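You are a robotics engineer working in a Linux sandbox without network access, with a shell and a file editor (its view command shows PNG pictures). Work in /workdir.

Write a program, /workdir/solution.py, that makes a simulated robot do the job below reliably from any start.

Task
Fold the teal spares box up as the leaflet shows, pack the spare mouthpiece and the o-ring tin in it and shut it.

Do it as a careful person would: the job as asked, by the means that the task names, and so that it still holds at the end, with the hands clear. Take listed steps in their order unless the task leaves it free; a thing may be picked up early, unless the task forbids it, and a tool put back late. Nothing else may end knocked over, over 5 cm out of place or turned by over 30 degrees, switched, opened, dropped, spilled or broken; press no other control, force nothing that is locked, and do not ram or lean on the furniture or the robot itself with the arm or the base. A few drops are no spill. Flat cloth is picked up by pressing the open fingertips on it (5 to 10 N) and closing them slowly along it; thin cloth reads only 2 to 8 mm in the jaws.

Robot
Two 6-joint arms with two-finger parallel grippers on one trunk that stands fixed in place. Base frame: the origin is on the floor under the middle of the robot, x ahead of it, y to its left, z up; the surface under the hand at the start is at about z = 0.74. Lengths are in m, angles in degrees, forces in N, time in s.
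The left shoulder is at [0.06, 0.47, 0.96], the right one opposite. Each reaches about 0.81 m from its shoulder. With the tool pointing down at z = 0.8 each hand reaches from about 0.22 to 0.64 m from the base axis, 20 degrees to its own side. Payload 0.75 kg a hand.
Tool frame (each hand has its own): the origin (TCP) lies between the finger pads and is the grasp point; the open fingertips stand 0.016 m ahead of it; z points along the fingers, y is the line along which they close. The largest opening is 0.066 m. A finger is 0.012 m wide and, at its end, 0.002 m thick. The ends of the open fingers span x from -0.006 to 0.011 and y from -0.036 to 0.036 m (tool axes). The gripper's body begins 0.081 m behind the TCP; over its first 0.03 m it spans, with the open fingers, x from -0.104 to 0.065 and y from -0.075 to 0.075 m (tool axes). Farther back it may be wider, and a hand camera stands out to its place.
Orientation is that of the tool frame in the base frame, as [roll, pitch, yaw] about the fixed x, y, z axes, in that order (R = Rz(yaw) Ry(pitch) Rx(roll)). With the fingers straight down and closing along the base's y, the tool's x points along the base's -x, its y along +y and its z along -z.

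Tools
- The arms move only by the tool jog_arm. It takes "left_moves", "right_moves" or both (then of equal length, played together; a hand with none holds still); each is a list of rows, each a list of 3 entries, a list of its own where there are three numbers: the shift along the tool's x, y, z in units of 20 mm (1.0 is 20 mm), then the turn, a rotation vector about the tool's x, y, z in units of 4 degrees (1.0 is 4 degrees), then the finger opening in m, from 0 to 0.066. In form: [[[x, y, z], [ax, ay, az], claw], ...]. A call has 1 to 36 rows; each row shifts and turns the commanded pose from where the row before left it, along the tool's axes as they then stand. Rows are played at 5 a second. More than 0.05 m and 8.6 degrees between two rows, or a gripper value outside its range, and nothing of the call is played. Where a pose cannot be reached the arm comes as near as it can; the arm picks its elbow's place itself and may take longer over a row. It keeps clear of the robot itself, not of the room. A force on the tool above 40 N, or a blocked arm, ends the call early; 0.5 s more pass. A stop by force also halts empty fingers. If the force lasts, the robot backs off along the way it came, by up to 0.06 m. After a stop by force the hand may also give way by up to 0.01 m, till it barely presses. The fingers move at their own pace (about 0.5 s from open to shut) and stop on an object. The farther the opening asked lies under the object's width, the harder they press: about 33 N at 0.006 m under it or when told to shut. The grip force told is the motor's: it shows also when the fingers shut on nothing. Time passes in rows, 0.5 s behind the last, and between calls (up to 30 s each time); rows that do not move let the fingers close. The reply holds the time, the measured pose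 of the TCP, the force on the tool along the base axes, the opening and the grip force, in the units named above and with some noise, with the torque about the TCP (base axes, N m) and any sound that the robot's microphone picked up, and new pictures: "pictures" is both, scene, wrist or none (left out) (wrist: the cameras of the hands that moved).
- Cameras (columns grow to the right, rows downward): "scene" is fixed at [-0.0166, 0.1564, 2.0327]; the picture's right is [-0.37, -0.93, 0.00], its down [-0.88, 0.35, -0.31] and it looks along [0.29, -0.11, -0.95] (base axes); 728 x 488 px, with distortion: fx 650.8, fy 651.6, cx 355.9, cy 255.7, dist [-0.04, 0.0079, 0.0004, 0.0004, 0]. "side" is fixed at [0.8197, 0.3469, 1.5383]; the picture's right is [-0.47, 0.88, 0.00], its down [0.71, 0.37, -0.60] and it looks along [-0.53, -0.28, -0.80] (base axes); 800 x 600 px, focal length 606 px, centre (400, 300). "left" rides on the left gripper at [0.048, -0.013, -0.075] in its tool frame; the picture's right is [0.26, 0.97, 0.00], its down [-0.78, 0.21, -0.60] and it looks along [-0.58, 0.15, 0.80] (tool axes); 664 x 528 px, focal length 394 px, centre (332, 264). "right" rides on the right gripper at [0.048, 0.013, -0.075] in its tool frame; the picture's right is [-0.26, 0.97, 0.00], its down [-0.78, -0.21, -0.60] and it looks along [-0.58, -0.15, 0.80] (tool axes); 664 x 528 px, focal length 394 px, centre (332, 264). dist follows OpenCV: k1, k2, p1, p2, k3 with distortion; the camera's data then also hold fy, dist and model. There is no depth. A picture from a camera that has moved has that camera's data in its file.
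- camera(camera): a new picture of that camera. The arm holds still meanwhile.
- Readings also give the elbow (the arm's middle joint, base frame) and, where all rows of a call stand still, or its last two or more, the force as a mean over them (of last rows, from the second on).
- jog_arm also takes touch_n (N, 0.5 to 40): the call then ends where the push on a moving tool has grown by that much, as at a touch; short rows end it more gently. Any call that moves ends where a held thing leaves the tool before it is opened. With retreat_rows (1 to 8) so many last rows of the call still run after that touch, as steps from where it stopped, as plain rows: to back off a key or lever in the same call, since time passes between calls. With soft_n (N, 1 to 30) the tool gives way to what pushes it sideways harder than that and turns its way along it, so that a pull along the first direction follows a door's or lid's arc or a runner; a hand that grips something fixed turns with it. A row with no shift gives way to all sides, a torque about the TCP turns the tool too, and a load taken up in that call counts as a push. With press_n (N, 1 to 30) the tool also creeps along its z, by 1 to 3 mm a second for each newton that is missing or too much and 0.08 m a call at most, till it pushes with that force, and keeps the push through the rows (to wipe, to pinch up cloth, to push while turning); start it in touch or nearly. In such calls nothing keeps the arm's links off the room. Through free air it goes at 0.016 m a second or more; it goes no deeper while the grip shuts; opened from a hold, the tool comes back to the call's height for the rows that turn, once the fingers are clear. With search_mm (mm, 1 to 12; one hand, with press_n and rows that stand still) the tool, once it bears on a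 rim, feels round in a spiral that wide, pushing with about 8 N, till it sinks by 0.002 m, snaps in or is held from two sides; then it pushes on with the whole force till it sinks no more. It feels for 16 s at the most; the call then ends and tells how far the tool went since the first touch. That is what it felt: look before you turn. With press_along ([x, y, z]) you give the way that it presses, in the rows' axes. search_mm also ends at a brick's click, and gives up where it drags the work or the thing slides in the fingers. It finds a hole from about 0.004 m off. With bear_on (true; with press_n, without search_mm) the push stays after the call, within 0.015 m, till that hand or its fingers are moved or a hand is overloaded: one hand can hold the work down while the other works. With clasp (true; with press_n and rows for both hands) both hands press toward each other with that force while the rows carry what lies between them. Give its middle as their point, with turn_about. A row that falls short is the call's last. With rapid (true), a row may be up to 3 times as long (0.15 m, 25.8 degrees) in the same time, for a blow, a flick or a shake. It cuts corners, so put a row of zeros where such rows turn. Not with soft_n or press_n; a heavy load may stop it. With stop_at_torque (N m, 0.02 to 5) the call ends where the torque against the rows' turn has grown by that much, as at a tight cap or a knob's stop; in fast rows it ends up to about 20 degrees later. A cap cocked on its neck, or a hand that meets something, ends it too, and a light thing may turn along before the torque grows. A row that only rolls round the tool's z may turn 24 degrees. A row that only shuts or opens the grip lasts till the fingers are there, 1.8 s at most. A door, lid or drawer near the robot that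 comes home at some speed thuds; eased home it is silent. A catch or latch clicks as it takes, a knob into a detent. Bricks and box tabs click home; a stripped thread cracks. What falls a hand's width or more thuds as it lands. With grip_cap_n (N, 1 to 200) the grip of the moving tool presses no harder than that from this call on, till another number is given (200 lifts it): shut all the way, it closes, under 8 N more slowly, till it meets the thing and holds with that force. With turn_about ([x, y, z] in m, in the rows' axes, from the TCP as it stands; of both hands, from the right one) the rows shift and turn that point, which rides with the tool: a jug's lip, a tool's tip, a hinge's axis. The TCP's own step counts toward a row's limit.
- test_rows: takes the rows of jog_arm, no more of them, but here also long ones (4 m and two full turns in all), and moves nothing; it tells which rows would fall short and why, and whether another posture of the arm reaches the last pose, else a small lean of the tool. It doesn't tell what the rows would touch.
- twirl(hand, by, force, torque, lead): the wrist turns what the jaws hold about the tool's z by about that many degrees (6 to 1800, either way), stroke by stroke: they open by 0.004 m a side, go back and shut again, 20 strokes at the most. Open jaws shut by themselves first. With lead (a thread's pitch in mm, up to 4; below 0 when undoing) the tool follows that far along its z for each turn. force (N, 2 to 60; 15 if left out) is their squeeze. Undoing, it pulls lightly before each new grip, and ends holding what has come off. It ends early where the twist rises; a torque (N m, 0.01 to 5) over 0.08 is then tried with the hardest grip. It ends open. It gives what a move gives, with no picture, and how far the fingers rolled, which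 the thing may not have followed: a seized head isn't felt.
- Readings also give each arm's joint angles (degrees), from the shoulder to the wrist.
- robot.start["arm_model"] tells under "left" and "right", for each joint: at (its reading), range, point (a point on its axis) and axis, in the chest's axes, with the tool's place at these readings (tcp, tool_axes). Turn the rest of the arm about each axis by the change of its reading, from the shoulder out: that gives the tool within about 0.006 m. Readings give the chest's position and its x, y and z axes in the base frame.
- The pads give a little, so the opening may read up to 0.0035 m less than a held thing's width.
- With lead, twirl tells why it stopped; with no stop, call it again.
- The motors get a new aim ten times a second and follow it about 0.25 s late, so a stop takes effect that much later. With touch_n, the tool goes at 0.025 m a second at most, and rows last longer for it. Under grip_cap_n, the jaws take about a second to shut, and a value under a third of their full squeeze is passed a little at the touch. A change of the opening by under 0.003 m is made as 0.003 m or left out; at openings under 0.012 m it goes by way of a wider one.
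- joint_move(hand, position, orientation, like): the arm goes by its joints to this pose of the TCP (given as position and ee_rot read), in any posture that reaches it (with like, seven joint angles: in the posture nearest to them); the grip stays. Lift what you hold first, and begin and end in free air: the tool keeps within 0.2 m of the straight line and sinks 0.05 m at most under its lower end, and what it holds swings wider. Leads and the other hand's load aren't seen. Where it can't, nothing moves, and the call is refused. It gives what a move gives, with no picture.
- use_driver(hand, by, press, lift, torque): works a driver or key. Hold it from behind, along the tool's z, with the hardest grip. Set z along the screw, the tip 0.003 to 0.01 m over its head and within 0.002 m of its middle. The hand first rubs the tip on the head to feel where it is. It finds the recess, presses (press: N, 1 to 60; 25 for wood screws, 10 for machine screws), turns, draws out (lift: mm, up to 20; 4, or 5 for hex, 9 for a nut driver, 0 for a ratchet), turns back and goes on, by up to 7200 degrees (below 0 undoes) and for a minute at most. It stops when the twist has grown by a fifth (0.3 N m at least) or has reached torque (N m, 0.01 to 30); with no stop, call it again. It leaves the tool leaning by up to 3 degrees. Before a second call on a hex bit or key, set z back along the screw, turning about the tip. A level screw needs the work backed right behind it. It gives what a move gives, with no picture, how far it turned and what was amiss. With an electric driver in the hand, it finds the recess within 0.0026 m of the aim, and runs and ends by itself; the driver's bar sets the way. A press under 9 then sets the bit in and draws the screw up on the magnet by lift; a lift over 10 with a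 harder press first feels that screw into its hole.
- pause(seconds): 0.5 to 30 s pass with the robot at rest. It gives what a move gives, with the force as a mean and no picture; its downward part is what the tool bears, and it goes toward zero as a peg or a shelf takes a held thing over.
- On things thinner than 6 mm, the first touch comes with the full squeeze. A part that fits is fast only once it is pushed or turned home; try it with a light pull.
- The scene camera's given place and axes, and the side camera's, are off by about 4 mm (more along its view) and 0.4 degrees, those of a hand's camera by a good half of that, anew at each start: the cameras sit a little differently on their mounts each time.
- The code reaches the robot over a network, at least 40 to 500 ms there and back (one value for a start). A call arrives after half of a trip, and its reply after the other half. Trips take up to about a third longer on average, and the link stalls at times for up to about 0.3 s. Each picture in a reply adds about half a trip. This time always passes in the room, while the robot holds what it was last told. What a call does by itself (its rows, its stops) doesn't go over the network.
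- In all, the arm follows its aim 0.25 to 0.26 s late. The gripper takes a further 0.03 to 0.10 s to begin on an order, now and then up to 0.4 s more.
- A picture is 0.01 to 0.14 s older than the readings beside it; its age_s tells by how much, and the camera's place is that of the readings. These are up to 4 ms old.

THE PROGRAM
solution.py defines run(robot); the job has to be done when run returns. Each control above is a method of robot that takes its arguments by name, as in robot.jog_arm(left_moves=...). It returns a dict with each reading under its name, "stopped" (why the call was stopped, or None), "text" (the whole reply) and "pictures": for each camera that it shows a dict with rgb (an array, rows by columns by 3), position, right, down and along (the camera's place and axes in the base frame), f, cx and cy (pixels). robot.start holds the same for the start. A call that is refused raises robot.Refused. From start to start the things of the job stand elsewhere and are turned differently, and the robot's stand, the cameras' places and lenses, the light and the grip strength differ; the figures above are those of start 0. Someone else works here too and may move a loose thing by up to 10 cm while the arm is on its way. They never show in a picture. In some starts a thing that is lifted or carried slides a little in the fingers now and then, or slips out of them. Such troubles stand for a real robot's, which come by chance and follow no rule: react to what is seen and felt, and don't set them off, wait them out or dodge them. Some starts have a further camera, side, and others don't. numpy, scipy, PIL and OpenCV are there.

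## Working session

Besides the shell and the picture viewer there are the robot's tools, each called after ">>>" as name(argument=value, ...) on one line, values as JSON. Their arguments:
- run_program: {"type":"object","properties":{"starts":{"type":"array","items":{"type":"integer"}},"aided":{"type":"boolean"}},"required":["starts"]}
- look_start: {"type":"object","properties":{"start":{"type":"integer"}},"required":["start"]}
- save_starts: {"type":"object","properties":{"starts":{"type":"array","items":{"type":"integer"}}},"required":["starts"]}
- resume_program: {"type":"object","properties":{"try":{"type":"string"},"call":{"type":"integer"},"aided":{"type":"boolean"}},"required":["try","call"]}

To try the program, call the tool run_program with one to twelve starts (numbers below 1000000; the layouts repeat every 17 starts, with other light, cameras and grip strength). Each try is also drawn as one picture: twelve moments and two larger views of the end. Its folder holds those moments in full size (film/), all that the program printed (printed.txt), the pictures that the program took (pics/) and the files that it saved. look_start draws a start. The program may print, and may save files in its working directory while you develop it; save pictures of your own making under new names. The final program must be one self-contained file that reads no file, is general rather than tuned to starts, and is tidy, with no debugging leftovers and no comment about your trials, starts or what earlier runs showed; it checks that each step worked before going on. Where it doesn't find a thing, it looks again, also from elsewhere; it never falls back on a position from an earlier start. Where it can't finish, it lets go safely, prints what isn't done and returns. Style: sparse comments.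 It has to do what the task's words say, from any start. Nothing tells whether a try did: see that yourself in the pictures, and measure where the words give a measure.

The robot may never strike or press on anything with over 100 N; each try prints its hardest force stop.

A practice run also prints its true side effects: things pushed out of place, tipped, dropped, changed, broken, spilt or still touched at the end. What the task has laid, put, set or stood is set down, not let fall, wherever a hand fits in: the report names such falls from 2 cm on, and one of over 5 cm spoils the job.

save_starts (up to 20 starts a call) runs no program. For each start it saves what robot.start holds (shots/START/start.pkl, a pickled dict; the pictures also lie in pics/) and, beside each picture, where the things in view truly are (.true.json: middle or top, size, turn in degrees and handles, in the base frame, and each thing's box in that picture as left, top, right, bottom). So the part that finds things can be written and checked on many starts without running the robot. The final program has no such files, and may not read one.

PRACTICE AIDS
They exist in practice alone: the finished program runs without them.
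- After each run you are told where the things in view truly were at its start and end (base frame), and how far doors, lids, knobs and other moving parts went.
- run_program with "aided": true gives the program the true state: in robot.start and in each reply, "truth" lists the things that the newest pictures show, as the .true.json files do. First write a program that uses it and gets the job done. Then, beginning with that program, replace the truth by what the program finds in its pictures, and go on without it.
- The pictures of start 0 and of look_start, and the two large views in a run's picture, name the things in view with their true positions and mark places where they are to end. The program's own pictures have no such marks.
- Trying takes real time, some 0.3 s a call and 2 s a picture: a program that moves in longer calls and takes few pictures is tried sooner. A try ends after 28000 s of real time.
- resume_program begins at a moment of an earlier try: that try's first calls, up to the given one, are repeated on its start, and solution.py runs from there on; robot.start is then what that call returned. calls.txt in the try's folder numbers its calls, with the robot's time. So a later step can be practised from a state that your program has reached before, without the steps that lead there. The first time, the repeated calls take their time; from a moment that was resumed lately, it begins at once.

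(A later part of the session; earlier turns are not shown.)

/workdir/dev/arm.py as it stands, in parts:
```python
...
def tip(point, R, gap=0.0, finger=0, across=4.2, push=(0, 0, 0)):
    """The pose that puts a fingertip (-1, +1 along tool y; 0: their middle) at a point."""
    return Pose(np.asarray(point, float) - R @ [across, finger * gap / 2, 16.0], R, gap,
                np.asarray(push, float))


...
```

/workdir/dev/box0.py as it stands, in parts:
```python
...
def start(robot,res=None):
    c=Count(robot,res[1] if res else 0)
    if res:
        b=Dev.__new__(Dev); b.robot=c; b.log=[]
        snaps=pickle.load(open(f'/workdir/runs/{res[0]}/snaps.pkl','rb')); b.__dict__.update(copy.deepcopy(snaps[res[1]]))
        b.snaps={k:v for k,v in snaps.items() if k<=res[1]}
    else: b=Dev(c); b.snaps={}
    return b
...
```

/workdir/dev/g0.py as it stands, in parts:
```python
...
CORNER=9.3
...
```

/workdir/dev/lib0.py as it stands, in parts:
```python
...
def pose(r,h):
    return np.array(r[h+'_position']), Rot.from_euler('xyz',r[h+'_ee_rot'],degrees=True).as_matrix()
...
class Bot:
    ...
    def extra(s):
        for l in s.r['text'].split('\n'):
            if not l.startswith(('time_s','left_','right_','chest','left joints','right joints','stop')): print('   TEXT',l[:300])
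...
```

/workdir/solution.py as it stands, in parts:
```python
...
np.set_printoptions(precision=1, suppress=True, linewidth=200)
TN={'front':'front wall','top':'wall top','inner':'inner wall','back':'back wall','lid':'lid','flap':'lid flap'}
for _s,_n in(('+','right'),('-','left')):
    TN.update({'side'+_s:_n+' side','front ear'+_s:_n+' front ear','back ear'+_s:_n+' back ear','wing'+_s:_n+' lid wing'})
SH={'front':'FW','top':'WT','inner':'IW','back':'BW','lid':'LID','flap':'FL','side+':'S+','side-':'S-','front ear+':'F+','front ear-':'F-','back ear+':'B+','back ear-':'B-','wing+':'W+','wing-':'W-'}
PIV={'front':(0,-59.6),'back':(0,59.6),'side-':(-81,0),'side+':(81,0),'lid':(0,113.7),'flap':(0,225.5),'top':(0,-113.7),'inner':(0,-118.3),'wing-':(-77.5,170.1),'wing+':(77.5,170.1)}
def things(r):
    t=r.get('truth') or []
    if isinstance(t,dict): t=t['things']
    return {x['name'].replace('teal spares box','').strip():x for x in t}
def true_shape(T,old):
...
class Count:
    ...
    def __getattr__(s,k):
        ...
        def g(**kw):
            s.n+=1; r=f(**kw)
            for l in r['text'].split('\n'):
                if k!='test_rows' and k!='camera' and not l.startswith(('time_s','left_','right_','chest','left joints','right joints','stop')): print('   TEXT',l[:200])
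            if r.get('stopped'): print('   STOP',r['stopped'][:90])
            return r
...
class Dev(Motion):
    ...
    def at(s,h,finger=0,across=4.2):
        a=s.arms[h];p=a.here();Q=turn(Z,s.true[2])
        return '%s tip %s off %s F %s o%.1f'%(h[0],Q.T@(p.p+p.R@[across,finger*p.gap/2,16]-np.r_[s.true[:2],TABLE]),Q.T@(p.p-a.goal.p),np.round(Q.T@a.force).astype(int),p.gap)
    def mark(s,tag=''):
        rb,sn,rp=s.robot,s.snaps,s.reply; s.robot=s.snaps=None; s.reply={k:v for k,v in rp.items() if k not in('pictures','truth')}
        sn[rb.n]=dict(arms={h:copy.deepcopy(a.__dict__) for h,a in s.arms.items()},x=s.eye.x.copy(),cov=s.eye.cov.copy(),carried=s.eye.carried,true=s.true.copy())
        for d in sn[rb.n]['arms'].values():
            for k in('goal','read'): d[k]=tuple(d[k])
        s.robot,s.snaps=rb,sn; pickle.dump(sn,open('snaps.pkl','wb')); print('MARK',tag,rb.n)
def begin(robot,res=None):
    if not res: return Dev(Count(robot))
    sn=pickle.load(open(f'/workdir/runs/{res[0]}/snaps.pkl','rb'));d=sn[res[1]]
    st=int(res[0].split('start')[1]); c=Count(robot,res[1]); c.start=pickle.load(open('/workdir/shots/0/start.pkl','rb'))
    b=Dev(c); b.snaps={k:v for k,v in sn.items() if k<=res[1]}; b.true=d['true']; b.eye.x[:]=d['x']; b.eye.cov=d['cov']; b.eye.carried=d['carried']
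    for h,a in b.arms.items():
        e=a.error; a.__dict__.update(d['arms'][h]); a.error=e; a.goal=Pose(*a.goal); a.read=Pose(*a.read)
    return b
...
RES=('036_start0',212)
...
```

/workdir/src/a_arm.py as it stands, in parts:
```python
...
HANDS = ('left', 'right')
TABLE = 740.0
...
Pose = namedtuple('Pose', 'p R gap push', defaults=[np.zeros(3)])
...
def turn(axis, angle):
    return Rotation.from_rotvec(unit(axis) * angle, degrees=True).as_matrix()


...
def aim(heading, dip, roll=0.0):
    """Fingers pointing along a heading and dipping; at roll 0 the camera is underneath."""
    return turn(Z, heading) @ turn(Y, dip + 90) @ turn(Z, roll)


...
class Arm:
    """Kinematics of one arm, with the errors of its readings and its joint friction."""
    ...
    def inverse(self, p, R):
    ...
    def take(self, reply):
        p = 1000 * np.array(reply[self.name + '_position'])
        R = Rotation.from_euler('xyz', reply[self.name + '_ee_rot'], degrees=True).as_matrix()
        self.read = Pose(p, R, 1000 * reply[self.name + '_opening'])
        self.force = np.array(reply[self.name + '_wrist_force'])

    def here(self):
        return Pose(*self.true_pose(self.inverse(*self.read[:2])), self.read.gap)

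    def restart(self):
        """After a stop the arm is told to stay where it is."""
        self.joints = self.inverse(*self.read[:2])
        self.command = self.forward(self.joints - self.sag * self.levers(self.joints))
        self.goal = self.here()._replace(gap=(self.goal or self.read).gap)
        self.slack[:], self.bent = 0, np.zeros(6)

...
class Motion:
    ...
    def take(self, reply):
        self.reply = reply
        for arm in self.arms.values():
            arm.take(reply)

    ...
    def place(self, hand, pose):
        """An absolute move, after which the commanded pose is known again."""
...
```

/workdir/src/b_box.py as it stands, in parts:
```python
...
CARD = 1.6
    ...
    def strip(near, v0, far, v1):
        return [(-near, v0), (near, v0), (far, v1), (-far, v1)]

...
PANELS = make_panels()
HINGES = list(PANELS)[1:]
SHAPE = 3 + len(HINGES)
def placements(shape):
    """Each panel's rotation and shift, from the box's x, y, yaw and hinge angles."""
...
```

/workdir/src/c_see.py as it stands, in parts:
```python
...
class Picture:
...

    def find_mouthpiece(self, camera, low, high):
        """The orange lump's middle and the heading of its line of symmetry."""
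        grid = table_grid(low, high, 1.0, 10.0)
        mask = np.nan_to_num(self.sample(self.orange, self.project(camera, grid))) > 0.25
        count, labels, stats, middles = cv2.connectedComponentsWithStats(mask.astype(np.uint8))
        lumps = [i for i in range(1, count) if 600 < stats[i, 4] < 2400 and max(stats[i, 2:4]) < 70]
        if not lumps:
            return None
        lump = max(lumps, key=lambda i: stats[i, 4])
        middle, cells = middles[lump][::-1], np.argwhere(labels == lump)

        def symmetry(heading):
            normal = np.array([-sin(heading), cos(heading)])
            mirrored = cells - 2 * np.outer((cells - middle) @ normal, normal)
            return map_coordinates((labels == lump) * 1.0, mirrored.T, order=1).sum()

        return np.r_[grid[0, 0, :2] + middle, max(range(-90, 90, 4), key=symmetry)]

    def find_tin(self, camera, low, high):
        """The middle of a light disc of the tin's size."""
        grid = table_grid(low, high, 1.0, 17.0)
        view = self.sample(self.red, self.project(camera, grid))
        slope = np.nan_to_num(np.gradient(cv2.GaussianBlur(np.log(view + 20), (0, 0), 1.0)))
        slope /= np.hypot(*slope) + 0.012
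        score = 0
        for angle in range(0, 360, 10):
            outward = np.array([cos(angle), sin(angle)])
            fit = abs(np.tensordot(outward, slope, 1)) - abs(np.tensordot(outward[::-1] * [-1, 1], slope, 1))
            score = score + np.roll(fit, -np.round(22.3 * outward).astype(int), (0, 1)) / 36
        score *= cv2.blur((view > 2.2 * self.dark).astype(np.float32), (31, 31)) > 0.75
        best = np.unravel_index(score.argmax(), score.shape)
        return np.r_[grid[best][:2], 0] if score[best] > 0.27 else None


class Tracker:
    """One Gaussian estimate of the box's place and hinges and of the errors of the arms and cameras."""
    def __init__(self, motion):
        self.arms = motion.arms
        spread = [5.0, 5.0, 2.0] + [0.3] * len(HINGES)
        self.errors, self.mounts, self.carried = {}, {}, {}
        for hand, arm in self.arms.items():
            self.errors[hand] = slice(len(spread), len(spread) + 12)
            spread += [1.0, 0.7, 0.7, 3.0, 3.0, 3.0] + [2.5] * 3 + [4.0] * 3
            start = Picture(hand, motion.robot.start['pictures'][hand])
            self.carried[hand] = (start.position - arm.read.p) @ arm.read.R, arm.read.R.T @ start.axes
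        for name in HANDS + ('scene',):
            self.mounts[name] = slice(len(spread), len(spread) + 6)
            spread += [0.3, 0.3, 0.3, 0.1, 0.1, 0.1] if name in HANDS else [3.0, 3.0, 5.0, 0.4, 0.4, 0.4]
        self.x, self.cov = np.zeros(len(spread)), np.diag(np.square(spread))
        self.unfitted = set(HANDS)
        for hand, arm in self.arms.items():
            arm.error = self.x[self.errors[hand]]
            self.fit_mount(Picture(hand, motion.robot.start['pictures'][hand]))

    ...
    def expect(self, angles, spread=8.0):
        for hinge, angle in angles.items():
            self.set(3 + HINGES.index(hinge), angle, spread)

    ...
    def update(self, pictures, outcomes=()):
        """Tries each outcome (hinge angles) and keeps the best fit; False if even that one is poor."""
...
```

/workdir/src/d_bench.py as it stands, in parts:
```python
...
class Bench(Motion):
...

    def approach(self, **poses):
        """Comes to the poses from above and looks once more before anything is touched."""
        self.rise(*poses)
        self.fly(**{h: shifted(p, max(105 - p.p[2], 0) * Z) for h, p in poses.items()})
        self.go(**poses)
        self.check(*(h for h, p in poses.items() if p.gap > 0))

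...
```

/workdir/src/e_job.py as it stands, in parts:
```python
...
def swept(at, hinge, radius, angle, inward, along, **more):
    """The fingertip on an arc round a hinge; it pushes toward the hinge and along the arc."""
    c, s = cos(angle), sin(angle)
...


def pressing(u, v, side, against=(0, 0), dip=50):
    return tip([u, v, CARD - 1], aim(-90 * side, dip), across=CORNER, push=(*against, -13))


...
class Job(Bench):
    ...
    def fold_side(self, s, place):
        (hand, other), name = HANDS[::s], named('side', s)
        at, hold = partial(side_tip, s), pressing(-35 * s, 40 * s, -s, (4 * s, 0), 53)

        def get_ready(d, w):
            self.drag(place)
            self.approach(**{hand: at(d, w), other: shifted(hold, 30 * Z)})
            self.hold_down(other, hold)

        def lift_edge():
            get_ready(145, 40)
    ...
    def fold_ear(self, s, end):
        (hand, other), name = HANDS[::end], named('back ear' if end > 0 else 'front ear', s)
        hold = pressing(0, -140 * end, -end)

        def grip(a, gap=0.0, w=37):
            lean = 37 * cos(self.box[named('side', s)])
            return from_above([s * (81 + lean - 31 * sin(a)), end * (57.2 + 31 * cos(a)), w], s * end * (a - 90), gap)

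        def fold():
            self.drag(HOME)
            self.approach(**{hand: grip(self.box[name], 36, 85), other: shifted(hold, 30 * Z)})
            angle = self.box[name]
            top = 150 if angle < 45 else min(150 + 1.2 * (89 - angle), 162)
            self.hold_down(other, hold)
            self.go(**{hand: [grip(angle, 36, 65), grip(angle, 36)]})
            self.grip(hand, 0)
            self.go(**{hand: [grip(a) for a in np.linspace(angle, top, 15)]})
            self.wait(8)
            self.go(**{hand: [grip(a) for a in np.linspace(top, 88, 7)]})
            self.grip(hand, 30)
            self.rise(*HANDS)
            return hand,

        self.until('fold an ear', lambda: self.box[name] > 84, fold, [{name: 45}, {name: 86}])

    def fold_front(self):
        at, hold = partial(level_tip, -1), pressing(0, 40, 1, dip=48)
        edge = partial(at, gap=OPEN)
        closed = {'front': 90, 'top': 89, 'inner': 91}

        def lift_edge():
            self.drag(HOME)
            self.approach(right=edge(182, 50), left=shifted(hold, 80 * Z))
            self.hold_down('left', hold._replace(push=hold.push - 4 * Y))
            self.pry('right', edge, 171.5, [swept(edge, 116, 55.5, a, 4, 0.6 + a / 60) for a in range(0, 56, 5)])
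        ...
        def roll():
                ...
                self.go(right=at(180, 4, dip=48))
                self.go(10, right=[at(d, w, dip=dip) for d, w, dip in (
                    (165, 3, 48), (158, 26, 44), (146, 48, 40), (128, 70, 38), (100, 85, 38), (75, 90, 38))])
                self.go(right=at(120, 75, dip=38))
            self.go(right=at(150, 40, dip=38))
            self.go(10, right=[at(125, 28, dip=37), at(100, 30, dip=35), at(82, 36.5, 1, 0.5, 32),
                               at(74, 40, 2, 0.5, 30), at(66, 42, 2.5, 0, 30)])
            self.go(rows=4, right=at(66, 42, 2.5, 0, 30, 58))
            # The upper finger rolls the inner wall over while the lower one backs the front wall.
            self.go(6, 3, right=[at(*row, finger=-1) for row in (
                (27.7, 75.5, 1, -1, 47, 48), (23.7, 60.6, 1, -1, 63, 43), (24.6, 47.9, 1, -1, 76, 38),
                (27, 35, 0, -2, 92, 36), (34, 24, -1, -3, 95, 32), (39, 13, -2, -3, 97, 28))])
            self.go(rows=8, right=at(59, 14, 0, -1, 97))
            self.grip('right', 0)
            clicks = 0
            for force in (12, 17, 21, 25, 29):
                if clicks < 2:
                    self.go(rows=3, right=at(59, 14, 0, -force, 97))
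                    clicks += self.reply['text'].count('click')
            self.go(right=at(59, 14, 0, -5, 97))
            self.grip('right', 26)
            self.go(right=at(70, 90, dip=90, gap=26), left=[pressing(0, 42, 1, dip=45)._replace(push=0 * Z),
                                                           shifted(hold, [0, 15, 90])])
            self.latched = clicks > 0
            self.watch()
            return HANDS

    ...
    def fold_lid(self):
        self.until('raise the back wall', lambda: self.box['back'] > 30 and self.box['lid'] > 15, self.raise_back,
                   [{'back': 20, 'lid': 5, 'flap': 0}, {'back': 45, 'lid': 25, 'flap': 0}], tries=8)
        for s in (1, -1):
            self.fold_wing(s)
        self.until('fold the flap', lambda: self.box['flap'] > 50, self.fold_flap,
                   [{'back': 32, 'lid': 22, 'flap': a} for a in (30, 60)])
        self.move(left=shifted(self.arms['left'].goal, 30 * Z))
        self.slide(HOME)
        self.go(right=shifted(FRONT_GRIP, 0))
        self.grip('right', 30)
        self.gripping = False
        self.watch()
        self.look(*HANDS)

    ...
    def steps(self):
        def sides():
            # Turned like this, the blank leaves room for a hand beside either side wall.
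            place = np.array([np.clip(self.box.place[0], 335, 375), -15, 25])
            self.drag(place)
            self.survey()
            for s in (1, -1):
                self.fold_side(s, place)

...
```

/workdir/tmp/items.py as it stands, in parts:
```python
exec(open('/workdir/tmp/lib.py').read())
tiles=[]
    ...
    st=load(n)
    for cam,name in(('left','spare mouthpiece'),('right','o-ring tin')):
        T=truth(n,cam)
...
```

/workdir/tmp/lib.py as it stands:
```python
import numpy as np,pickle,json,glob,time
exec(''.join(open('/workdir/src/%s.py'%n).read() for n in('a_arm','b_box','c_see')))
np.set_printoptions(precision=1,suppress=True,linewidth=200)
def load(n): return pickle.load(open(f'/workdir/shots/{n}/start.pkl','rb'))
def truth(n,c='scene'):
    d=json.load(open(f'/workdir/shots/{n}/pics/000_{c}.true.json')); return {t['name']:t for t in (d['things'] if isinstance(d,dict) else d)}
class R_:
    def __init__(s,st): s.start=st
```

```bash
cd /workdir; sed -i 's/(27.7, 75.5, 1, -1, 47, 48), (23.7, 60.6, 1, -1, 63, 43), (24.6, 47.9, 1, -1, 76, 38),/(23.6, 75.5, 1, -1, 50, 51), (21.4, 60.7, 1, -1, 65, 45), (23.3, 47.3, 1, -1, 77, 39),/' src/e_job.py
cat > src/dev.py <<'E'


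# ======== development only
import pickle, copy, os, sys, time
np.set_printoptions(precision=1, suppress=True, linewidth=200)
TN={'front':'front wall','top':'wall top','inner':'inner wall','back':'back wall','lid':'lid','flap':'lid flap'}
for _s,_n in(('+','right'),('-','left')):
    TN.update({'side'+_s:_n+' side','front ear'+_s:_n+' front ear','back ear'+_s:_n+' back ear','wing'+_s:_n+' lid wing'})
SH={'front':'FW','top':'WT','inner':'IW','back':'BW','lid':'LID','flap':'FL','side+':'S+','side-':'S-','front ear+':'F+','front ear-':'F-','back ear+':'B+','back ear-':'B-','wing+':'W+','wing-':'W-'}
PIV={'front':(0,-59.6),'back':(0,59.6),'side-':(-81,0),'side+':(81,0),'lid':(0,113.7),'flap':(0,225.5),'top':(0,-113.7),'inner':(0,-118.3),'wing-':(-77.5,170.1),'wing+':(77.5,170.1)}
def things(r):
    t=r.get('truth') or []
    if isinstance(t,dict): t=t['things']
    return {x['name'].replace('teal spares box','').strip():x for x in t}
def true_shape(T,old):
    s=np.array(old,float)
    for i,h in enumerate(HINGES):
        if TN[h] in T: s[3+i]=T[TN[h]]['now']
    if '' in T: s[2]=T['']['yaw'] if abs(T['']['yaw']-s[2])>2 else s[2]
    N=list(PANELS); free=[0,1,2]+[3+HINGES.index(h) for h in('back','lid','front','top') if TN[h] not in T]; s0=s.copy()
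    def res(z):
        q=s0.copy(); q[free]=z; R,t=placements(q); o=[(z-s0[free])*.02]
        for h,p in PIV.items():
            if TN[h] in T: k=N.index(h); o.append((R[k]@np.r_[p,0]+t[k]-1000*np.array(T[TN[h]]['pivot']))*[1,1,.5])
        if '' in T: o+=[q[:2]-1000*np.array(T['']['centre'][:2]),[(q[2]-T['']['yaw'])*.8]]
        return np.concatenate(o)
    s[free]=least_squares(res,s[free]).x
    return s
LOG=open('log.txt','w')
def log(*a): print(*a,file=LOG,flush=True)
_print=print
def say(*a): _print(*a); log(*a)
class Count:
    def __init__(s,robot,n=0): s._r=robot; s.n=n; s.start=robot.start; s.Refused=robot.Refused; s.T={}; s.pics=0
    def __getattr__(s,k):
        if k.startswith('_'): raise AttributeError(k)
        f=getattr(s._r,k)
        def g(**kw):
            s.n+=1; r=f(**kw)
            if k=='camera': s.T.update(things(r)); s.pics+=1
            else:
                for l in r['text'].split('\n'):
                    if not l.startswith(('time_s','left_','right_','chest','left joints','right joints','stop')): log('   #%d TEXT'%s.n,l[:200])
                if r.get('stopped'): log('   #%d STOP'%s.n,r['stopped'][:90])
            return r
        return g
_fit=Tracker.fit
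def fit(s,pictures):
    r=_fit(s,pictures); s.counts=getattr(s,'counts',[])+['%d/%d'%r[:2]]; return r
Tracker.fit=fit
def freeze(j):
    return copy.deepcopy(dict(arms={h:{k:tuple(v) if isinstance(v,Pose) else v for k,v in a.__dict__.items()} for h,a in j.arms.items()},box={k:v for k,v in j.box.__dict__.items() if k!='arms'},
        job={k:v for k,v in j.__dict__.items() if k not in('arms','box','robot','reply','snaps','looks')}))
def thaw(j,d):
    j.__dict__.update(d['job']); j.box.__dict__.update(d['box'])
    for h,a in j.arms.items():
        a.__dict__.update(d['arms'][h]); a.goal=Pose(*a.goal); a.read=Pose(*a.read); a.error=j.box.x[j.box.errors[h]]
class Dev(Job):
    def look(s,*hands,outcomes=()):
        s.robot.T={}; s.box.counts=[]; pre=dict(state=freeze(s),hands=hands,outcomes=outcomes,first=s.robot.n+1); ok='FAIL '
        try: super().look(*hands,outcomes=outcomes); ok=''
        finally:
            x,sd=s.box.x[:SHAPE],np.sqrt(np.diag(s.box.cov))[:SHAPE]; old=s.__dict__.get('shown',np.zeros(SHAPE))
            t=true_shape(s.robot.T,x) if s.robot.T else x.copy(); e=x-t
            txt='[%.0f %.0f %.1f]'%tuple(t[:3])+(' e(%.1f %.1f %.1f)'%tuple(e[:3]) if s.robot.T else '')
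            for i,h in enumerate(HINGES,3):
                if abs(t[i]-old[i])>=1.5 or abs(e[i])>=2 or sd[i]>2.5: txt+=' %s%.0f'%(SH[h],t[i])+('(%+.0f)'%e[i] if abs(e[i])>=1 else '')+('~%.0f'%sd[i] if sd[i]>2.5 else ''); old[i]=t[i]
            s.shown=old; fr=sys._getframe(1)
            while fr.f_code.co_name in('check','approach','get_ready'): fr=fr.f_back
            log('#%d %s%s %s'%(s.robot.n,ok,'>' if fr.f_code.co_name=='until' else fr.f_code.co_name,''.join(h[0] for h in hands)),txt,' '.join(s.box.counts))
            pre['true']=t; s.looks.append(pre); pickle.dump(s.looks,open('looks.pkl','wb'))
    def spot(s,item,camera,near=None):
        s.robot.T={}; r=super().spot(item,camera,near); t=s.robot.T.get({'tin':'o-ring tin','mouthpiece':'spare mouthpiece'}[item])
        log('#%d spot'%s.robot.n,item,camera,r,'' if t is None or r is None else 'e%s'%(r-np.r_[1000*np.array(t['centre'][:2]),t['yaw']+90 if item!='tin' else 0]),'' if r is not None or t is None else 'MISSED %s'%t['centre'])
        return r
    def until(s,what,done,act,outcomes=(),tries=3):
        n=[0]
        def act2():
            n[0]+=1
            try: return act()
            except Failed as e: log('#%d FAILED'%s.robot.n,what,e); raise
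        try: super().until(what,done,act2,outcomes,tries)
        finally:
            if n[0]>1: s.retries.append('%s x%d'%(what,n[0]))
        if n[0]: s.mark(what)
    def mark(s,what):
        s.snaps[s.robot.n]=freeze(s); pickle.dump(s.snaps,open('snaps.pkl','wb')); log('MARK',what,s.robot.n)
    def at(s,h,finger=0,across=3.5):
        a=s.arms[h];p=a.here();Q=turn(Z,s.box.place[2])
        return '%s tip %s off %s F %s o%.1f'%(h[0],Q.T@(p.p+p.R@[across,finger*p.gap/2,16]-np.r_[s.box.place[:2],TABLE]),Q.T@(p.p-a.goal.p),np.round(Q.T@a.force).astype(int),p.gap)
_run=run
def run(robot):
    global Job
    c=Count(robot,RES[1] if RES else 0); t0=time.time()
    if RES: c.start=pickle.load(open('/workdir/shots/0/start.pkl','rb'))
    j=Dev(c); j.snaps={}; j.looks=[]; j.retries=[]; j.stage=0
    if RES:
        sn=pickle.load(open('/workdir/runs/%s/snaps.pkl'%RES[0],'rb')); thaw(j,sn[RES[1]]); j.snaps={k:v for k,v in sn.items() if k<=RES[1]}
    steps=j.steps()
    def wrap(i,f):
        def g(): f(); j.stage=i+1; j.mark('STEP %d'%i)
        return g
    j.steps=lambda:[(w,wrap(i,f)) for i,(w,f) in enumerate(steps) if j.stage<=i<=UPTO]
    Job=lambda robot:j
    _run(c); say('retries:',j.retries,'calls',c.n,'pics',c.pics,'real %.0fs'%(time.time()-t0))
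E
cat > build.sh <<'E'
# build.sh final | dev [run call [upto]]
cd /workdir; cat src/a_arm.py src/b_box.py src/c_see.py src/d_bench.py src/e_job.py > solution.py
if [ "$1" = dev ]; then cat src/dev.py >> solution.py
  if [ -n "$2" ] && [ "$2" != - ]; then echo "RES=('$(basename runs/$2_*)',$3)" >> solution.py; else echo "RES=None" >> solution.py; fi
  echo "UPTO=${4:-99}" >> solution.py; [ -f src/extra.py ] && cat src/extra.py >> solution.py
fi; python3 -m py_compile solution.py
E
cat > dev/dry2.py <<'E'
# python3 dev/dry2.py [layout...]: kinematic check of the whole job
import sys,pickle,inspect,numpy as np
from scipy.spatial import cKDTree
for n in('a_arm','b_box','c_see','d_bench','e_job'): exec(compile(open('/workdir/src/%s.py'%n).read(),n,'exec'))
LAY=[(359,-31,-12,379,291,10,393,-251),(298,14,23,315,303,6,345,-227),(277,100,-23,320,405,0,325,-131),(377,-2,25,377,295,-4,372,-233),(404,55,-15,450,399,-6,459,-164),(323,50,28,398,337,-25,378,-184),(371,-112,0,346,234,-3,370,-315),(384,59,-34,390,362,-5,389,-169),(478,-2,-10,455,326,5,460,-217),(304,42,7,320,355,0,341,-186),(425,-92,-12,459,229,-25,490,-318),(389,-123,-1,337,202,-10,366,-351),(297,-43,15,330,246,24,354,-313),(410,-109,21,427,206,29,426,-336),(396,-89,9,394,242,2,451,-318),(435,-48,20,430,289,-27,470,-265),(336,-25,-3,355,300,17,282,-252)]
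def boxpts(x,y,z,n=4): return np.array(np.meshgrid(*[np.linspace(*r,n) for r in(x,y,z)])).reshape(3,-1).T
BODY=np.vstack([boxpts((-25,25),(-75,75),(-111,-81),7),boxpts((-104,-25),(-25,25),(-130,-81)),boxpts((25,65),(-30,30),(-100,-68)),boxpts((-35,35),(-38,38),(-200,-111))])
def fingers(gap):
    o=[]
    for z in np.linspace(16,-81,14):
        t=min((16-z)/61,1); x0,x1,th=-1.7-31*t,8.7+14.7*t,1+22*t
        for s in(1,-1):
            for x in(x0,(x0+x1)/2,x1):
                for y in(0,th): o.append([x if y==0 else 4+(x-4)*.6,s*(gap/2+y),z])
    return np.array(o)
GRID=[]
for P in PANELS.values():
    o=P.outline; g=np.array([[x,y,0] for x in np.arange(o[:,0].min(),o[:,0].max()+1,4) for y in np.arange(o[:,1].min(),o[:,1].max()+1,4)]); GRID.append(g[[cv2.pointPolygonTest(o[:,:2].astype(np.float32),tuple(p[:2]),False)>=0 for p in g]])
RING=np.array([[1,0,0],[-1,0,0],[0,1,0],[0,-1,0],[0,0,1],[0,0,-1],[.7,.7,0],[.7,-.7,0],[-.7,.7,0],[-.7,-.7,0]])*38
class Fake:
    Refused=RuntimeError
    def __init__(s):
        s.start=pickle.load(open('/workdir/shots/0/start.pkl','rb')); s.r={k:v for k,v in s.start.items() if k!='pictures'}; s.A={h:Arm(h) for h in HANDS}; s.P={}; s.calls=0; s.rows=0; s.key=None
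        for h,a in s.A.items(): a.take(s.start); s.P[h]=a.read
        s.log={}
    def reply(s):
        for h,p in s.P.items(): s.r.update({h+'_position':p.p/1000,h+'_ee_rot':Rotation.from_matrix(p.R).as_euler('xyz',degrees=True),h+'_opening':max(p.gap,35 if s.job.held else 6 if p.gap<1 else 0)/1000})
        s.r['text']='click click'; s.calls+=1; return dict(s.r)
    def check(s,P,key,free):
        d=s.log.setdefault(key,{}); C={}; x=s.job.box.x[:SHAPE]
        if s.key!=x.tobytes(): s.key=x.tobytes(); s.tree=cKDTree(np.vstack([g@R.T+t for g,R,t in zip(GRID,*placements(x))]))
        def lo(k,v): d[k]=min(d.get(k,1e9),v)
        for h,p in P.items():
            q=s.A[h].inverse(p.p,p.R); B=BODY@p.R.T+p.p; F=fingers(p.gap)@p.R.T+p.p; H=h[0]
            w=p.p-199.7*p.R[:,2]; el=s.A[h].shoulder+305.9*aim(-s.A[h].side*q[0],q[1]+11.3-90)[:,2]
            ax=np.linspace(w+30*(w-el)/300,el,12); C[h]=np.vstack([B,F,(ax[:,None]+RING).reshape(-1,3)]); lo(H+'q5',min(q[4],146-q[4])); lo(H+'q46',175-max(abs(q[3]),abs(q[5]))); lo(H+'q2',70-q[1]); lo(H+'reach',604-np.linalg.norm(w-s.A[h].shoulder))
            lo(H+'tab',B[:,2].min()-740); lo(H+'ftab',F[:,2].min()-740); lo(H+'box',s.tree.query(B)[0].min())
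            if free and h in free: lo(H+'fbox',s.tree.query(F)[0].min())
            A=np.vstack([B,F]); lo(H+'slab',np.hypot(np.maximum(A[:,0]-185,0),np.maximum(A[:,2]-845,0)).min())
            lo(H+'leaf',s.foot-(A[:,0]-(A[:,2]-740)*0.72).max())
            for k,it in s.job.truth.items():
                if not key[0].startswith(('pick','carry')): lo(H+'item',np.hypot(np.maximum(np.linalg.norm(A[:,:2]-it[:2],axis=1)-23,0),np.maximum(A[:,2]-758,0)).min())
        lo('hh',cKDTree(C['left']).query(C['right'])[0].min())
    def jog_arm(s,**kw):
        n=len(next(iter(kw.values()))); s.rows+=n; fr=[]; f=sys._getframe(1); free=None; sub=''
        while f:
            if f.f_code.co_name=='swing': free=f.f_locals['targets']
            if f.f_code.co_filename=='e_job' or f.f_code.co_name in('pick','carry','survey'): fr.append(f)
            elif not fr and f.f_code.co_filename=='d_bench': sub=f.f_code.co_name
            f=f.f_back
        v={}
        for f in fr: v={**f.f_locals,**v}
        key=(fr[0].f_code.co_name+'.'+sub,fr[0].f_lineno,v.get('name') or v.get('item') or '')
        for i in range(n):
            for h in s.P:
                if h+'_moves' in kw:
                    t,w,g=kw[h+'_moves'][i]; p=s.P[h]
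                    assert np.linalg.norm(t)<2.5 and np.linalg.norm(w)<2.15,(t,w,key)
                    s.P[h]=Pose(p.p+p.R@np.array(t)*20,p.R@Rotation.from_rotvec(np.array(w)*4,degrees=True).as_matrix(),g*1000)
            if i%2==0 or i==n-1: s.check(s.P,key,free)
        return s.reply()
    def joint_move(s,hand,position,orientation):
        s.P[hand]=Pose(np.array(position)*1000,Rotation.from_euler('xyz',orientation,degrees=True).as_matrix(),s.P[hand].gap); return s.reply()
    def pause(s,seconds): return s.reply()
Arm.bend=lambda s,q,p:np.zeros(6); Arm.learn=lambda s:None; Tracker.search=lambda s,p:None; Tracker.fit_mount=lambda s,p:None
class Dry(Job):
    held=False
    def picture(s,c): return None
    def look(s,*h,outcomes=()):
        s.robot.calls+=len(h)+1; s.pics+=len(h)+1
        if outcomes: s.box.expect(outcomes[-1])
    def spot(s,item,camera,near=None): s.pics+=1; return s.truth[item].copy()
    def grip(s,hand,gap,force=200):
        s.held=force<100; return super().grip(hand,gap,force)
    def carry(s,item,hand,pose,height): s.truth[item]=np.r_[pose.p[:2],90]; super().carry(item,hand,pose,height)
LIM=dict(q5=18,q46=15,q2=5,reach=12,tab=8,ftab=-4,slab=20,hh=15,box=6,fbox=12,leaf=15,item=6); seen={}
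for n in map(int,sys.argv[1:] or [0]):
    L=LAY[n]; fake=Fake(); fake.foot=max(L[0]+197,495); j=fake.job=Dry(fake); j.pics=0; j.box.x[:3]=L[:3]; j.truth={'mouthpiece':np.array([L[3],L[4],L[5]+90.]),'tin':np.array([*L[6:],0.])}
    for a in j.arms.values(): a.sag[:]=0; a.friction[:]=0; a.restart()
    for w,f in j.steps(): f()
    print('layout',n,'calls',fake.calls,'rows',fake.rows,'pics',j.pics)
    for k,d in fake.log.items():
        bad={m:round(float(v)) for m,v in d.items() if v<LIM[m if m=='hh' else m[1:]] and v<seen.get((k,m),1e9)-3}
        for m in bad: seen[k,m]=d[m]
        if bad: print('  ',*k,bad)
E
time python3 dev/dry2.py 0
```

```text
layout 0 calls 440 rows 2201 pics 146
   fold.go 155 side+ {'lq5': 16, 'hh': 6}
   fold.go 157 side+ {'lq5': 17, 'hh': 7}
   get_ready.approach 133 side- {'lq5': 18}
   get_ready.hold_down 134 side- {'lq5': 15}
   pry.go 122 side- {'lq5': 15}
   pry.go 123 side- {'lq5': 15}
   pry.go 124 side- {'lq5': 15}
   pry.go 125 side- {'lq5': 15}
   lift_edge.go 139 side- {'lq5': 15}
   lift_edge.rise 140 side- {'lq5': 15}
   fold.go 149 side- {'lq5': 15}
   fold.go 155 side- {'lq5': 15, 'hh': 6}
   fold.go 157 side- {'lq5': 15, 'hh': 7}
   fold.rise 158 side- {'lq5': 15}
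   pry.go 122  {'rbox': 4}
   pry.go 123  {'rbox': 4}
   pry.go 124  {'rbox': 4}
   pry.go 125  {'rbox': 4}
   roll.go 217  {'hh': 4}
   roll.go 220  {'hh': 6}
   roll. 221  {'hh': 10}
   roll.go 225  {'hh': 10}
   roll.go 227  {'hh': 10}
   roll. 228  {'hh': 10}
   roll.go 229  {'hh': 5}
   slide.go 244  {'rbox': 4}
   slide. 245  {'rbox': 4}
   slide.go 253  {'rbox': 4}
   slide. 250  {'rbox': 4}
   get_under_lid.approach 272  {'rbox': 4}
   get_under_lid.go 284  {'rbox': 4}
   get_under_lid.go 285  {'rbox': 4}
   raise_back.go 293  {'rbox': 4}
   raise_back.go 295  {'rbox': 4}
   raise_back.go 297  {'rbox': 4}
   raise_back.go 299  {'rbox': 4}
   leave_flap. 265  {'rbox': 4}
   leave_flap.go 266  {'rbox': 4}
   slide.go 253 wing+ {'rbox': 4}
   fold.approach 311 wing+ {'rbox': 4}
   fold.go 314 wing+ {'rbox': 4}
   fold. 315 wing+ {'rbox': 4}
   fold.go 316 wing+ {'rbox': 4}
   fold.go 318 wing+ {'rbox': 4}
   fold. 319 wing+ {'rbox': 4}
   fold.go 320 wing+ {'rbox': 4}
   slide.go 253 wing- {'rbox': 4}
   fold.approach 311 wing- {'rbox': 4}
   fold.go 314 wing- {'rbox': 4}
   fold. 315 wing- {'rbox': 4}
   fold.go 316 wing- {'rbox': 4}
   fold.go 318 wing- {'rbox': 4}
   fold. 319 wing- {'rbox': 4}
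   fold.go 320 wing- {'rbox': 4}
   pinch_flap.approach 259  {'rbox': 4}
   pinch_flap.go 260  {'rbox': 4}
   pinch_flap. 261  {'rbox': 4}
   fold_flap.go 330  {'lbox': 2, 'rbox': 4}
   fold_flap.go 332  {'lbox': 2, 'rbox': 4}
   fold_flap.go 334  {'rbox': 4}
   fold_lid. 344  {'rbox': 4}
   fold_lid.go 346  {'rbox': 4}
   fold_lid. 347  {'rbox': 4}
   fold_lid.watch 349  {'rbox': 4}
   pack.rise 368 tin {'rreach': 9}
   shut.watch 389  {'rreach': 9}
   shut.go 395  {'lbox': 0}
   shut.go 397  {'lbox': 1}
   shut.go 398  {'lbox': 1}
   shut.go 399  {'lbox': 1}
   shut.go 401  {'lbox': 1}
   shut.go 402  {'lbox': 2}
   shut.go 403  {'lbox': 0}
   shut.go 406  {'lbox': 2}
   shut.watch 408  {'lfbox': 0}
real	0m7.415s
user	0m7.551s
sys	0m0.052s
```

```bash
cd /workdir; sed -i 's/pressing(-35 \* s, 40 \* s, -s, (4 \* s, 0), 53)/pressing(-47 * s, 40 * s, -s, (4 * s, 0), 57)/; s/pressing(0, 40, 1, dip=48)/pressing(0, 47, 1, dip=48)/; s/pressing(0, 42, 1, dip=45)/pressing(0, 49, 1, dip=45)/' src/e_job.py; sed -i 's/box=6,fbox/box=3,fbox/' dev/dry2.py; python3 dev/dry2.py 0 1 2 3 4 5 6 7 8 10 11 12 13 15 16 | grep -v "shut.go\|fold_flap.go"
```

```text
layout 0 calls 440 rows 2201 pics 146
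   fold.go 155 side+ {'lq5': 16, 'hh': 6}
   fold.go 157 side+ {'lq5': 17, 'hh': 4}
   fold.go 155 side- {'hh': 6}
   fold.go 157 side- {'hh': 4}
   roll.go 217  {'hh': 6}
   roll.go 220  {'hh': 12}
   roll.go 229  {'hh': 5}
   pack.rise 368 tin {'rreach': 9}
   shut.watch 389  {'rreach': 9}
   shut.watch 408  {'lfbox': 0}
layout 1 calls 425 rows 2174 pics 141
   get_ready.approach 133 side- {'rslab': 11}
   get_ready.hold_down 134 side- {'rslab': 15}
   pry.go 122 side- {'rslab': 7}
   pry.go 123 side- {'rslab': 7}
   pry.go 124 side- {'rslab': 9}
   pry.go 125 side- {'rslab': 12}
   lift_edge.go 139 side- {'rslab': 11}
   lift_edge.rise 140 side- {'rslab': 11}
   fold.go 149 side- {'rslab': 6}
   fold.go 155 side- {'rslab': 8}
layout 2 calls 425 rows 2187 pics 141
layout 3 calls 440 rows 2226 pics 146
layout 4 calls 425 rows 2174 pics 141
layout 5 calls 425 rows 2187 pics 141
layout 6 calls 425 rows 2132 pics 141
layout 7 calls 425 rows 2182 pics 141
layout 8 calls 425 rows 2173 pics 141
layout 10 calls 425 rows 2142 pics 141
layout 11 calls 425 rows 2131 pics 141
layout 12 calls 425 rows 2128 pics 141
layout 13 calls 425 rows 2149 pics 141
layout 15 calls 425 rows 2144 pics 141
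layout 16 calls 425 rows 2151 pics 141
```

```bash
cd /workdir; python3 - <<'E'
p='/workdir/src/e_job.py'; s=open(p).read()
s=s.replace("""def pressing(u, v, side, against=(0, 0), dip=50):
    return tip([u, v, CARD - 1], aim(-90 * side, dip), across=CORNER, push=(*against, -13))""","""def pressing(u, v, heading, dip=50, against=(0, 0)):
    return tip([u, v, CARD - 1], aim(heading, dip), across=CORNER, push=(*against, -13))""")
s=s.replace("pressing(-47 * s, 40 * s, -s, (4 * s, 0), 57)","pressing(-42 * s, 40 * s, 90 * s + 20, 55, (4 * s, 0))")
s=s.replace("pressing(0, -140 * end, -end)","pressing(0, -140 * end, 90 * end)")
s=s.replace("pressing(0, 47, 1, dip=48)","pressing(0, 47, -90, 48)").replace("pressing(0, 49, 1, dip=45)","pressing(0, 49, -90, 45)")
s=s.replace("335, 375","338, 375")
open(p,'w').write(s)
E
python3 dev/dry2.py 0 1 8 | grep -v "shut.go\|fold_flap.go"; cat > tmp/tin.py <<'E'
src=''.join(open('/workdir/src/%s.py'%n).read() for n in('a_arm','b_box','c_see')).replace("return np.r_[grid[best][:2], 0] if score[best] > 0.27 else None","return grid,score")
exec(open('/workdir/tmp/lib.py').read()); exec(src)
for n in range(17):
    st=load(n); o=[]
    T={**truth(n,'side'),**truth(n)}; t=np.array(T['o-ring tin']['centre'][:2])*1000
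    for c in('scene','left','right'):
        p=Picture(c,st['pictures'][c]); g,s=p.find_tin((p.position,p.axes),(220,-520),(640,560)); near=np.linalg.norm(g[...,:2]-t,axis=2)<30
        f=np.unravel_index((s*~near).argmax(),s.shape); o.append('%s %.2f / %.2f @%s'%(c,s[near].max(),s[f],g[f][:2]))
    print(n,*o)
E
python3 tmp/tin.py
```

```text
layout 0 calls 440 rows 2204 pics 146
   fold.go 155 side+ {'lq5': 16, 'hh': 3}
   fold.go 157 side+ {'lq5': 17, 'hh': 1}
   fold.rise 158 side+ {'hh': 1}
   fold.go 155 side- {'hh': 3}
   fold.go 157 side- {'hh': 1}
   fold.rise 158 side- {'hh': 1}
   roll.go 217  {'hh': 6}
   roll.go 220  {'hh': 12}
   roll.go 229  {'hh': 5}
   pack.rise 368 tin {'rreach': 9}
   shut.watch 389  {'rreach': 9}
   shut.watch 408  {'lfbox': 0}
layout 1 calls 425 rows 2176 pics 141
   get_ready.approach 133 side- {'rslab': 13}
   get_ready.hold_down 134 side- {'lq5': 17, 'rslab': 18}
   pry.go 122 side- {'lq5': 17, 'rslab': 10}
   pry.go 123 side- {'lq5': 17, 'rslab': 10}
   pry.go 124 side- {'lq5': 17, 'rslab': 12}
   pry.go 125 side- {'lq5': 17, 'rslab': 15}
   lift_edge.go 139 side- {'lq5': 17, 'rslab': 13}
   lift_edge.rise 140 side- {'lq5': 17, 'rslab': 13}
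   fold.go 149 side- {'lq5': 17, 'rslab': 9}
   fold.go 155 side- {'lq5': 17, 'rslab': 11}
   fold.go 157 side- {'lq5': 17}
   fold.rise 158 side- {'lq5': 17}
layout 8 calls 425 rows 2176 pics 141
0 scene 0.75 / 0.33 @[ 456. -282.] left 0.00 / 0.32 @[386. 279.] right 0.83 / 0.48 @[ 438. -378.]
1 scene 0.66 / 0.35 @[ 378. -182.] left 0.00 / 0.32 @[333. 313.] right 0.88 / 0.37 @[ 451. -450.]
2 scene 0.17 / 0.42 @[ 484. -307.] left 0.00 / 0.26 @[581. 255.] right 0.83 / 0.44 @[ 295. -129.]
3 scene 0.31 / 0.35 @[ 448. -414.] left 0.00 / 0.32 @[396. 314.] right 0.86 / 0.41 @[ 425. -496.]
4 scene 0.35 / 0.40 @[451. -91.] left 0.00 / 0.26 @[457. 391.] right 0.61 / 0.39 @[ 578. -475.]
5 scene 0.75 / 0.36 @[ 412. -131.] left 0.00 / 0.28 @[386. 329.] right 0.81 / 0.32 @[611.  20.]
6 scene 0.83 / 0.40 @[ 466. -451.] left 0.00 / 0.32 @[337. 225.] right 0.87 / 0.38 @[ 466. -433.]
7 scene 0.40 / 0.36 @[236. 298.] left 0.00 / 0.31 @[390. 383.] right 0.67 / 0.31 @[ 382. -106.]
8 scene 0.85 / 0.27 @[630. -63.] left 0.00 / 0.33 @[420. 297.] right 0.88 / 0.34 @[ 565. -340.]
9 scene 0.81 / 0.42 @[472. -53.] left 0.00 / 0.30 @[510. 319.] right 0.84 / 0.38 @[ 483. -397.]
10 scene 0.57 / 0.39 @[466. 211.] left 0.00 / 0.30 @[442. 199.] right 0.62 / 0.25 @[ 580. -111.]
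11 scene 0.77 / 0.30 @[ 497. -397.] left 0.00 / 0.32 @[346. 189.] right 0.02 / 0.35 @[ 444. -493.]
12 scene 0.78 / 0.42 @[ 382. -450.] left 0.00 / 0.32 @[339. 232.] right 0.87 / 0.35 @[ 409. -441.]
13 scene 0.79 / 0.36 @[ 533. -502.] left 0.00 / 0.29 @[409. 134.] right 0.68 / 0.33 @[ 534. -503.]
14 scene 0.16 / 0.35 @[ 502. -449.] left 0.00 / 0.31 @[359. 230.] right 0.67 / 0.82 @[ 470. -343.]
15 scene 0.83 / 0.38 @[ 279. -317.] left 0.00 / 0.28 @[413. 519.] right 0.56 / 0.54 @[ 440. -267.]
16 scene 0.82 / 0.29 @[353. 300.] left 0.00 / 0.29 @[362. 307.] right 0.57 / 0.37 @[ 392. -404.]
```

```bash
cd /workdir; sed -i 's/score\[best\] > 0.27/score[best] > 0.5/' src/c_see.py; cat > tmp/hh.py <<'E'
import sys; sys.argv=['x']
exec(open('/workdir/dev/dry2.py').read().split('class Fake')[0])
np.set_printoptions(precision=0,suppress=True)
at=partial(side_tip,-1)
W=[swept(at,81,42,a,0,2,gap=np.interp(a,[80,110],[66,35])) for a in(100,115,130,146,160)]+[at(81,42),at(105,85)]
pts=lambda p:np.vstack([BODY,fingers(p.gap)])
for u,v,hd,dip in((35,-40,-90,50),(47,-40,-90,57),(42,-40,-70,55),(47,-40,-110,55),(47,-40,-90,52),(55,-40,-100,55),(55,-40,-90,55),(55,-30,-90,55)):
    H=pressing(u,v,hd,dip); o=[]
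    for p in W:
        d,i=cKDTree(pts(H)@H.R.T+H.p).query(pts(p)@p.R.T+p.p); k=d.argmin(); o.append((d[k],pts(p)[k],pts(H)[i[k]]))
    print(u,v,hd,dip,np.array([x[0] for x in o]),*min(o,key=lambda x:x[0])[1:])
E
python3 tmp/hh.py
```

```text
35 -40 -90 50 [13. 15. 16. 22. 24. 14. 29.] [-25. -75. -81.] [-104.  -25.  -81.]
47 -40 -90 57 [10.  7.  4.  8. 11.  7. 21.] [-25. -75. -91.] [-104.  -25.  -81.]
42 -40 -70 55 [ 5.  6.  6.  5. 12. 13.  1.] [ -5. -33.   9.] [-25. -75. -91.]
47 -40 -110 55 [11. 11.  8. 13. 16. 13. 35.] [-25. -75. -81.] [-104.   -8.  -81.]
47 -40 -90 52 [13.  9. 12. 18. 23. 11. 28.] [-25. -75. -81.] [-104.  -25.  -81.]
55 -40 -100 55 [14.  9.  9. 14. 18. 12. 42.] [-25. -75. -81.] [-104.  -25.  -81.]
55 -40 -90 55 [19. 13.  6. 11. 17. 16. 29.] [-25. -75. -86.] [-104.  -25.  -81.]
55 -30 -90 55 [21. 16. 13. 18. 25. 19. 36.] [-25. -75. -81.] [-104.  -25.  -81.]
```

```bash
cd /workdir; sed -i 's/pressing(-42 \* s, 40 \* s, 90 \* s + 20, 55,/pressing(-39 * s, 38 * s, 90 * s, 53,/' src/e_job.py; sh build.sh dev
```

```text
(no output)
```

>>> run_program(starts=[0], aided=true)

```text
start 0: the program crashed; ended at 4 s after 4 calls; force stops 0; side effects: none; picture: runs/038_start0/film.png
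truly, at the start (base frame, m): teal spares box middle [0.359, -0.031, 0.741], turned -12.0 degrees; spare mouthpiece middle [0.379, 0.291, 0.749], turned 10.0 degrees; teal spares box inside top [0.359, -0.029, 0.742], turned -12.0 degrees; o-ring tin middle [0.393, -0.251, 0.748], turned -88.0 degrees; teal spares box lid middle [0.395, 0.135, 0.741], turned to -0.0 degrees (shut 90.0, open 0.0); teal spares box lid flap middle [0.412, 0.212, 0.741], turned to -0.0 degrees (shut 90.0, open 0.0); teal spares box left lid wing middle [0.301, 0.159, 0.741], turned to 0.0 degrees (shut 90.0, open 0.0); teal spares box back wall middle [0.378, 0.054, 0.741], turned to -0.0 degrees (shut 90.0, open 0.0); teal spares box right lid wing middle [0.491, 0.118, 0.741], turned to 0.0 degrees (shut 90.0, open 0.0); teal spares box inner wall middle [0.328, -0.172, 0.741], turned to -0.0 degrees (shut 90.0, open 0.0); teal spares box wall top middle [0.334, -0.144, 0.741], turned to -0.0 degrees (shut 90.0, open 0.0); teal spares box left back ear middle [0.272, 0.076, 0.741], turned to 0.0 degrees (shut 90.0, open 0.0); teal spares box front wall middle [0.341, -0.115, 0.741], turned to -0.0 degrees (shut 90.0, open 0.0); teal spares box right front ear middle [0.446, -0.138, 0.741], turned to -0.0 degrees (shut 90.0, open 0.0); teal spares box right back ear middle [0.483, 0.031, 0.741], turned to 0.0 degrees (shut 90.0, open 0.0); teal spares box left front ear middle [0.235, -0.092, 0.741], turned to -0.0 degrees (shut 90.0, open 0.0)
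truly, at the end (base frame, m): teal spares box middle [0.359, -0.031, 0.741], turned -12.0 degrees; spare mouthpiece middle [0.379, 0.291, 0.749], turned 10.0 degrees; teal spares box inside top [0.359, -0.029, 0.742], turned -12.0 degrees; o-ring tin middle [0.393, -0.251, 0.748], turned -88.0 degrees; red hose middle [0.502, -0.523, 0.744]; blue hose middle [0.502, -0.405, 0.744]; red hose plug middle [0.607, -0.491, 0.747], turned -90.0 degrees; blue hose plug middle [0.607, -0.437, 0.747], turned -90.0 degrees; red hose plug middle [0.607, -0.555, 0.747], turned -90.0 degrees; blue hose plug middle [0.607, -0.373, 0.747], turned -90.0 degrees; teal spares box lid flap middle [0.412, 0.212, 0.741], turned to -0.0 degrees (shut 90.0, open 0.0); green hose plug middle [0.607, -0.609, 0.747], turned -90.0 degrees; teal spares box inner wall middle [0.328, -0.172, 0.741], turned to -0.0 degrees (shut 90.0, open 0.0); teal spares box left lid wing middle [0.301, 0.159, 0.741], turned to 0.0 degrees (shut 90.0, open 0.0); teal spares box wall top middle [0.334, -0.144, 0.741], turned to -0.0 degrees (shut 90.0, open 0.0); teal spares box lid middle [0.395, 0.135, 0.741], turned to -0.0 degrees (shut 90.0, open 0.0)
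truly, parts that move: teal spares box lid turns from 90 (shut) to 0 (open) degrees: -0 at the start, -0 to -0 on the way, -0 at the end; teal spares box lid flap turns from 90 (shut) to 0 (open) degrees: -0 at the start, -0 to -0 on the way, -0 at the end; teal spares box left lid wing turns from 90 (shut) to 0 (open) degrees: 0 at the start, 0 to 0 on the way, 0 at the end; teal spares box back wall turns from 90 (shut) to 0 (open) degrees: -0 at the start, -0 to -0 on the way, -0 at the end; teal spares box right lid wing turns from 90 (shut) to 0 (open) degrees: 0 at the start, 0 to 0 on the way, 0 at the end; teal spares box inner wall turns from 90 (shut) to 0 (open) degrees: -0 at the start, -0 to -0 on the way, -0 at the end; teal spares box wall top turns from 90 (shut) to 0 (open) degrees: -0 at the start, -0 to -0 on the way, -0 at the end; teal spares box left back ear turns from 90 (shut) to 0 (open) degrees: 0 at the start, 0 to 0 on the way, 0 at the end
Traceback (most recent call last):
  File "solution.py", line 1342, in run
    _run(c); say('retries:',j.retries,'calls',c.n,'pics',c.pics,'real %.0fs'%(time.time()-t0))
    ~~~~^^^
  File "solution.py", line 1229, in run
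    steps[0][1]()
    ~~~~~~~~~~~^^
  File "solution.py", line 1338, in g
    def g(): f(); j.stage=i+1; j.mark('STEP %d'%i)
             ~^^
  File "solution.py", line 859, in begin
    self.look()
    ~~~~~~~~~^^
  File "solution.py", line 1308, in look
    pre['true']=t; s.looks.append(pre); pickle.dump(s.looks,open('looks.pkl','wb'))
                                        ~~~~~~~~~~~^^^^^^^^^^^^^^^^^^^^^^^^^^^^^^^^
AttributeError: Can't get local object 'run.<locals>.<lambda>'
```

```bash
cd /workdir; sed -i "s/'reply','snaps','looks')/'reply','snaps','looks','steps')/" src/dev.py; sh build.sh dev; cat runs/038*/log.txt
```

```text
#4 begin  [359 -31 -12.3] e(1.3 -0.9 -0.3) 342/1
```

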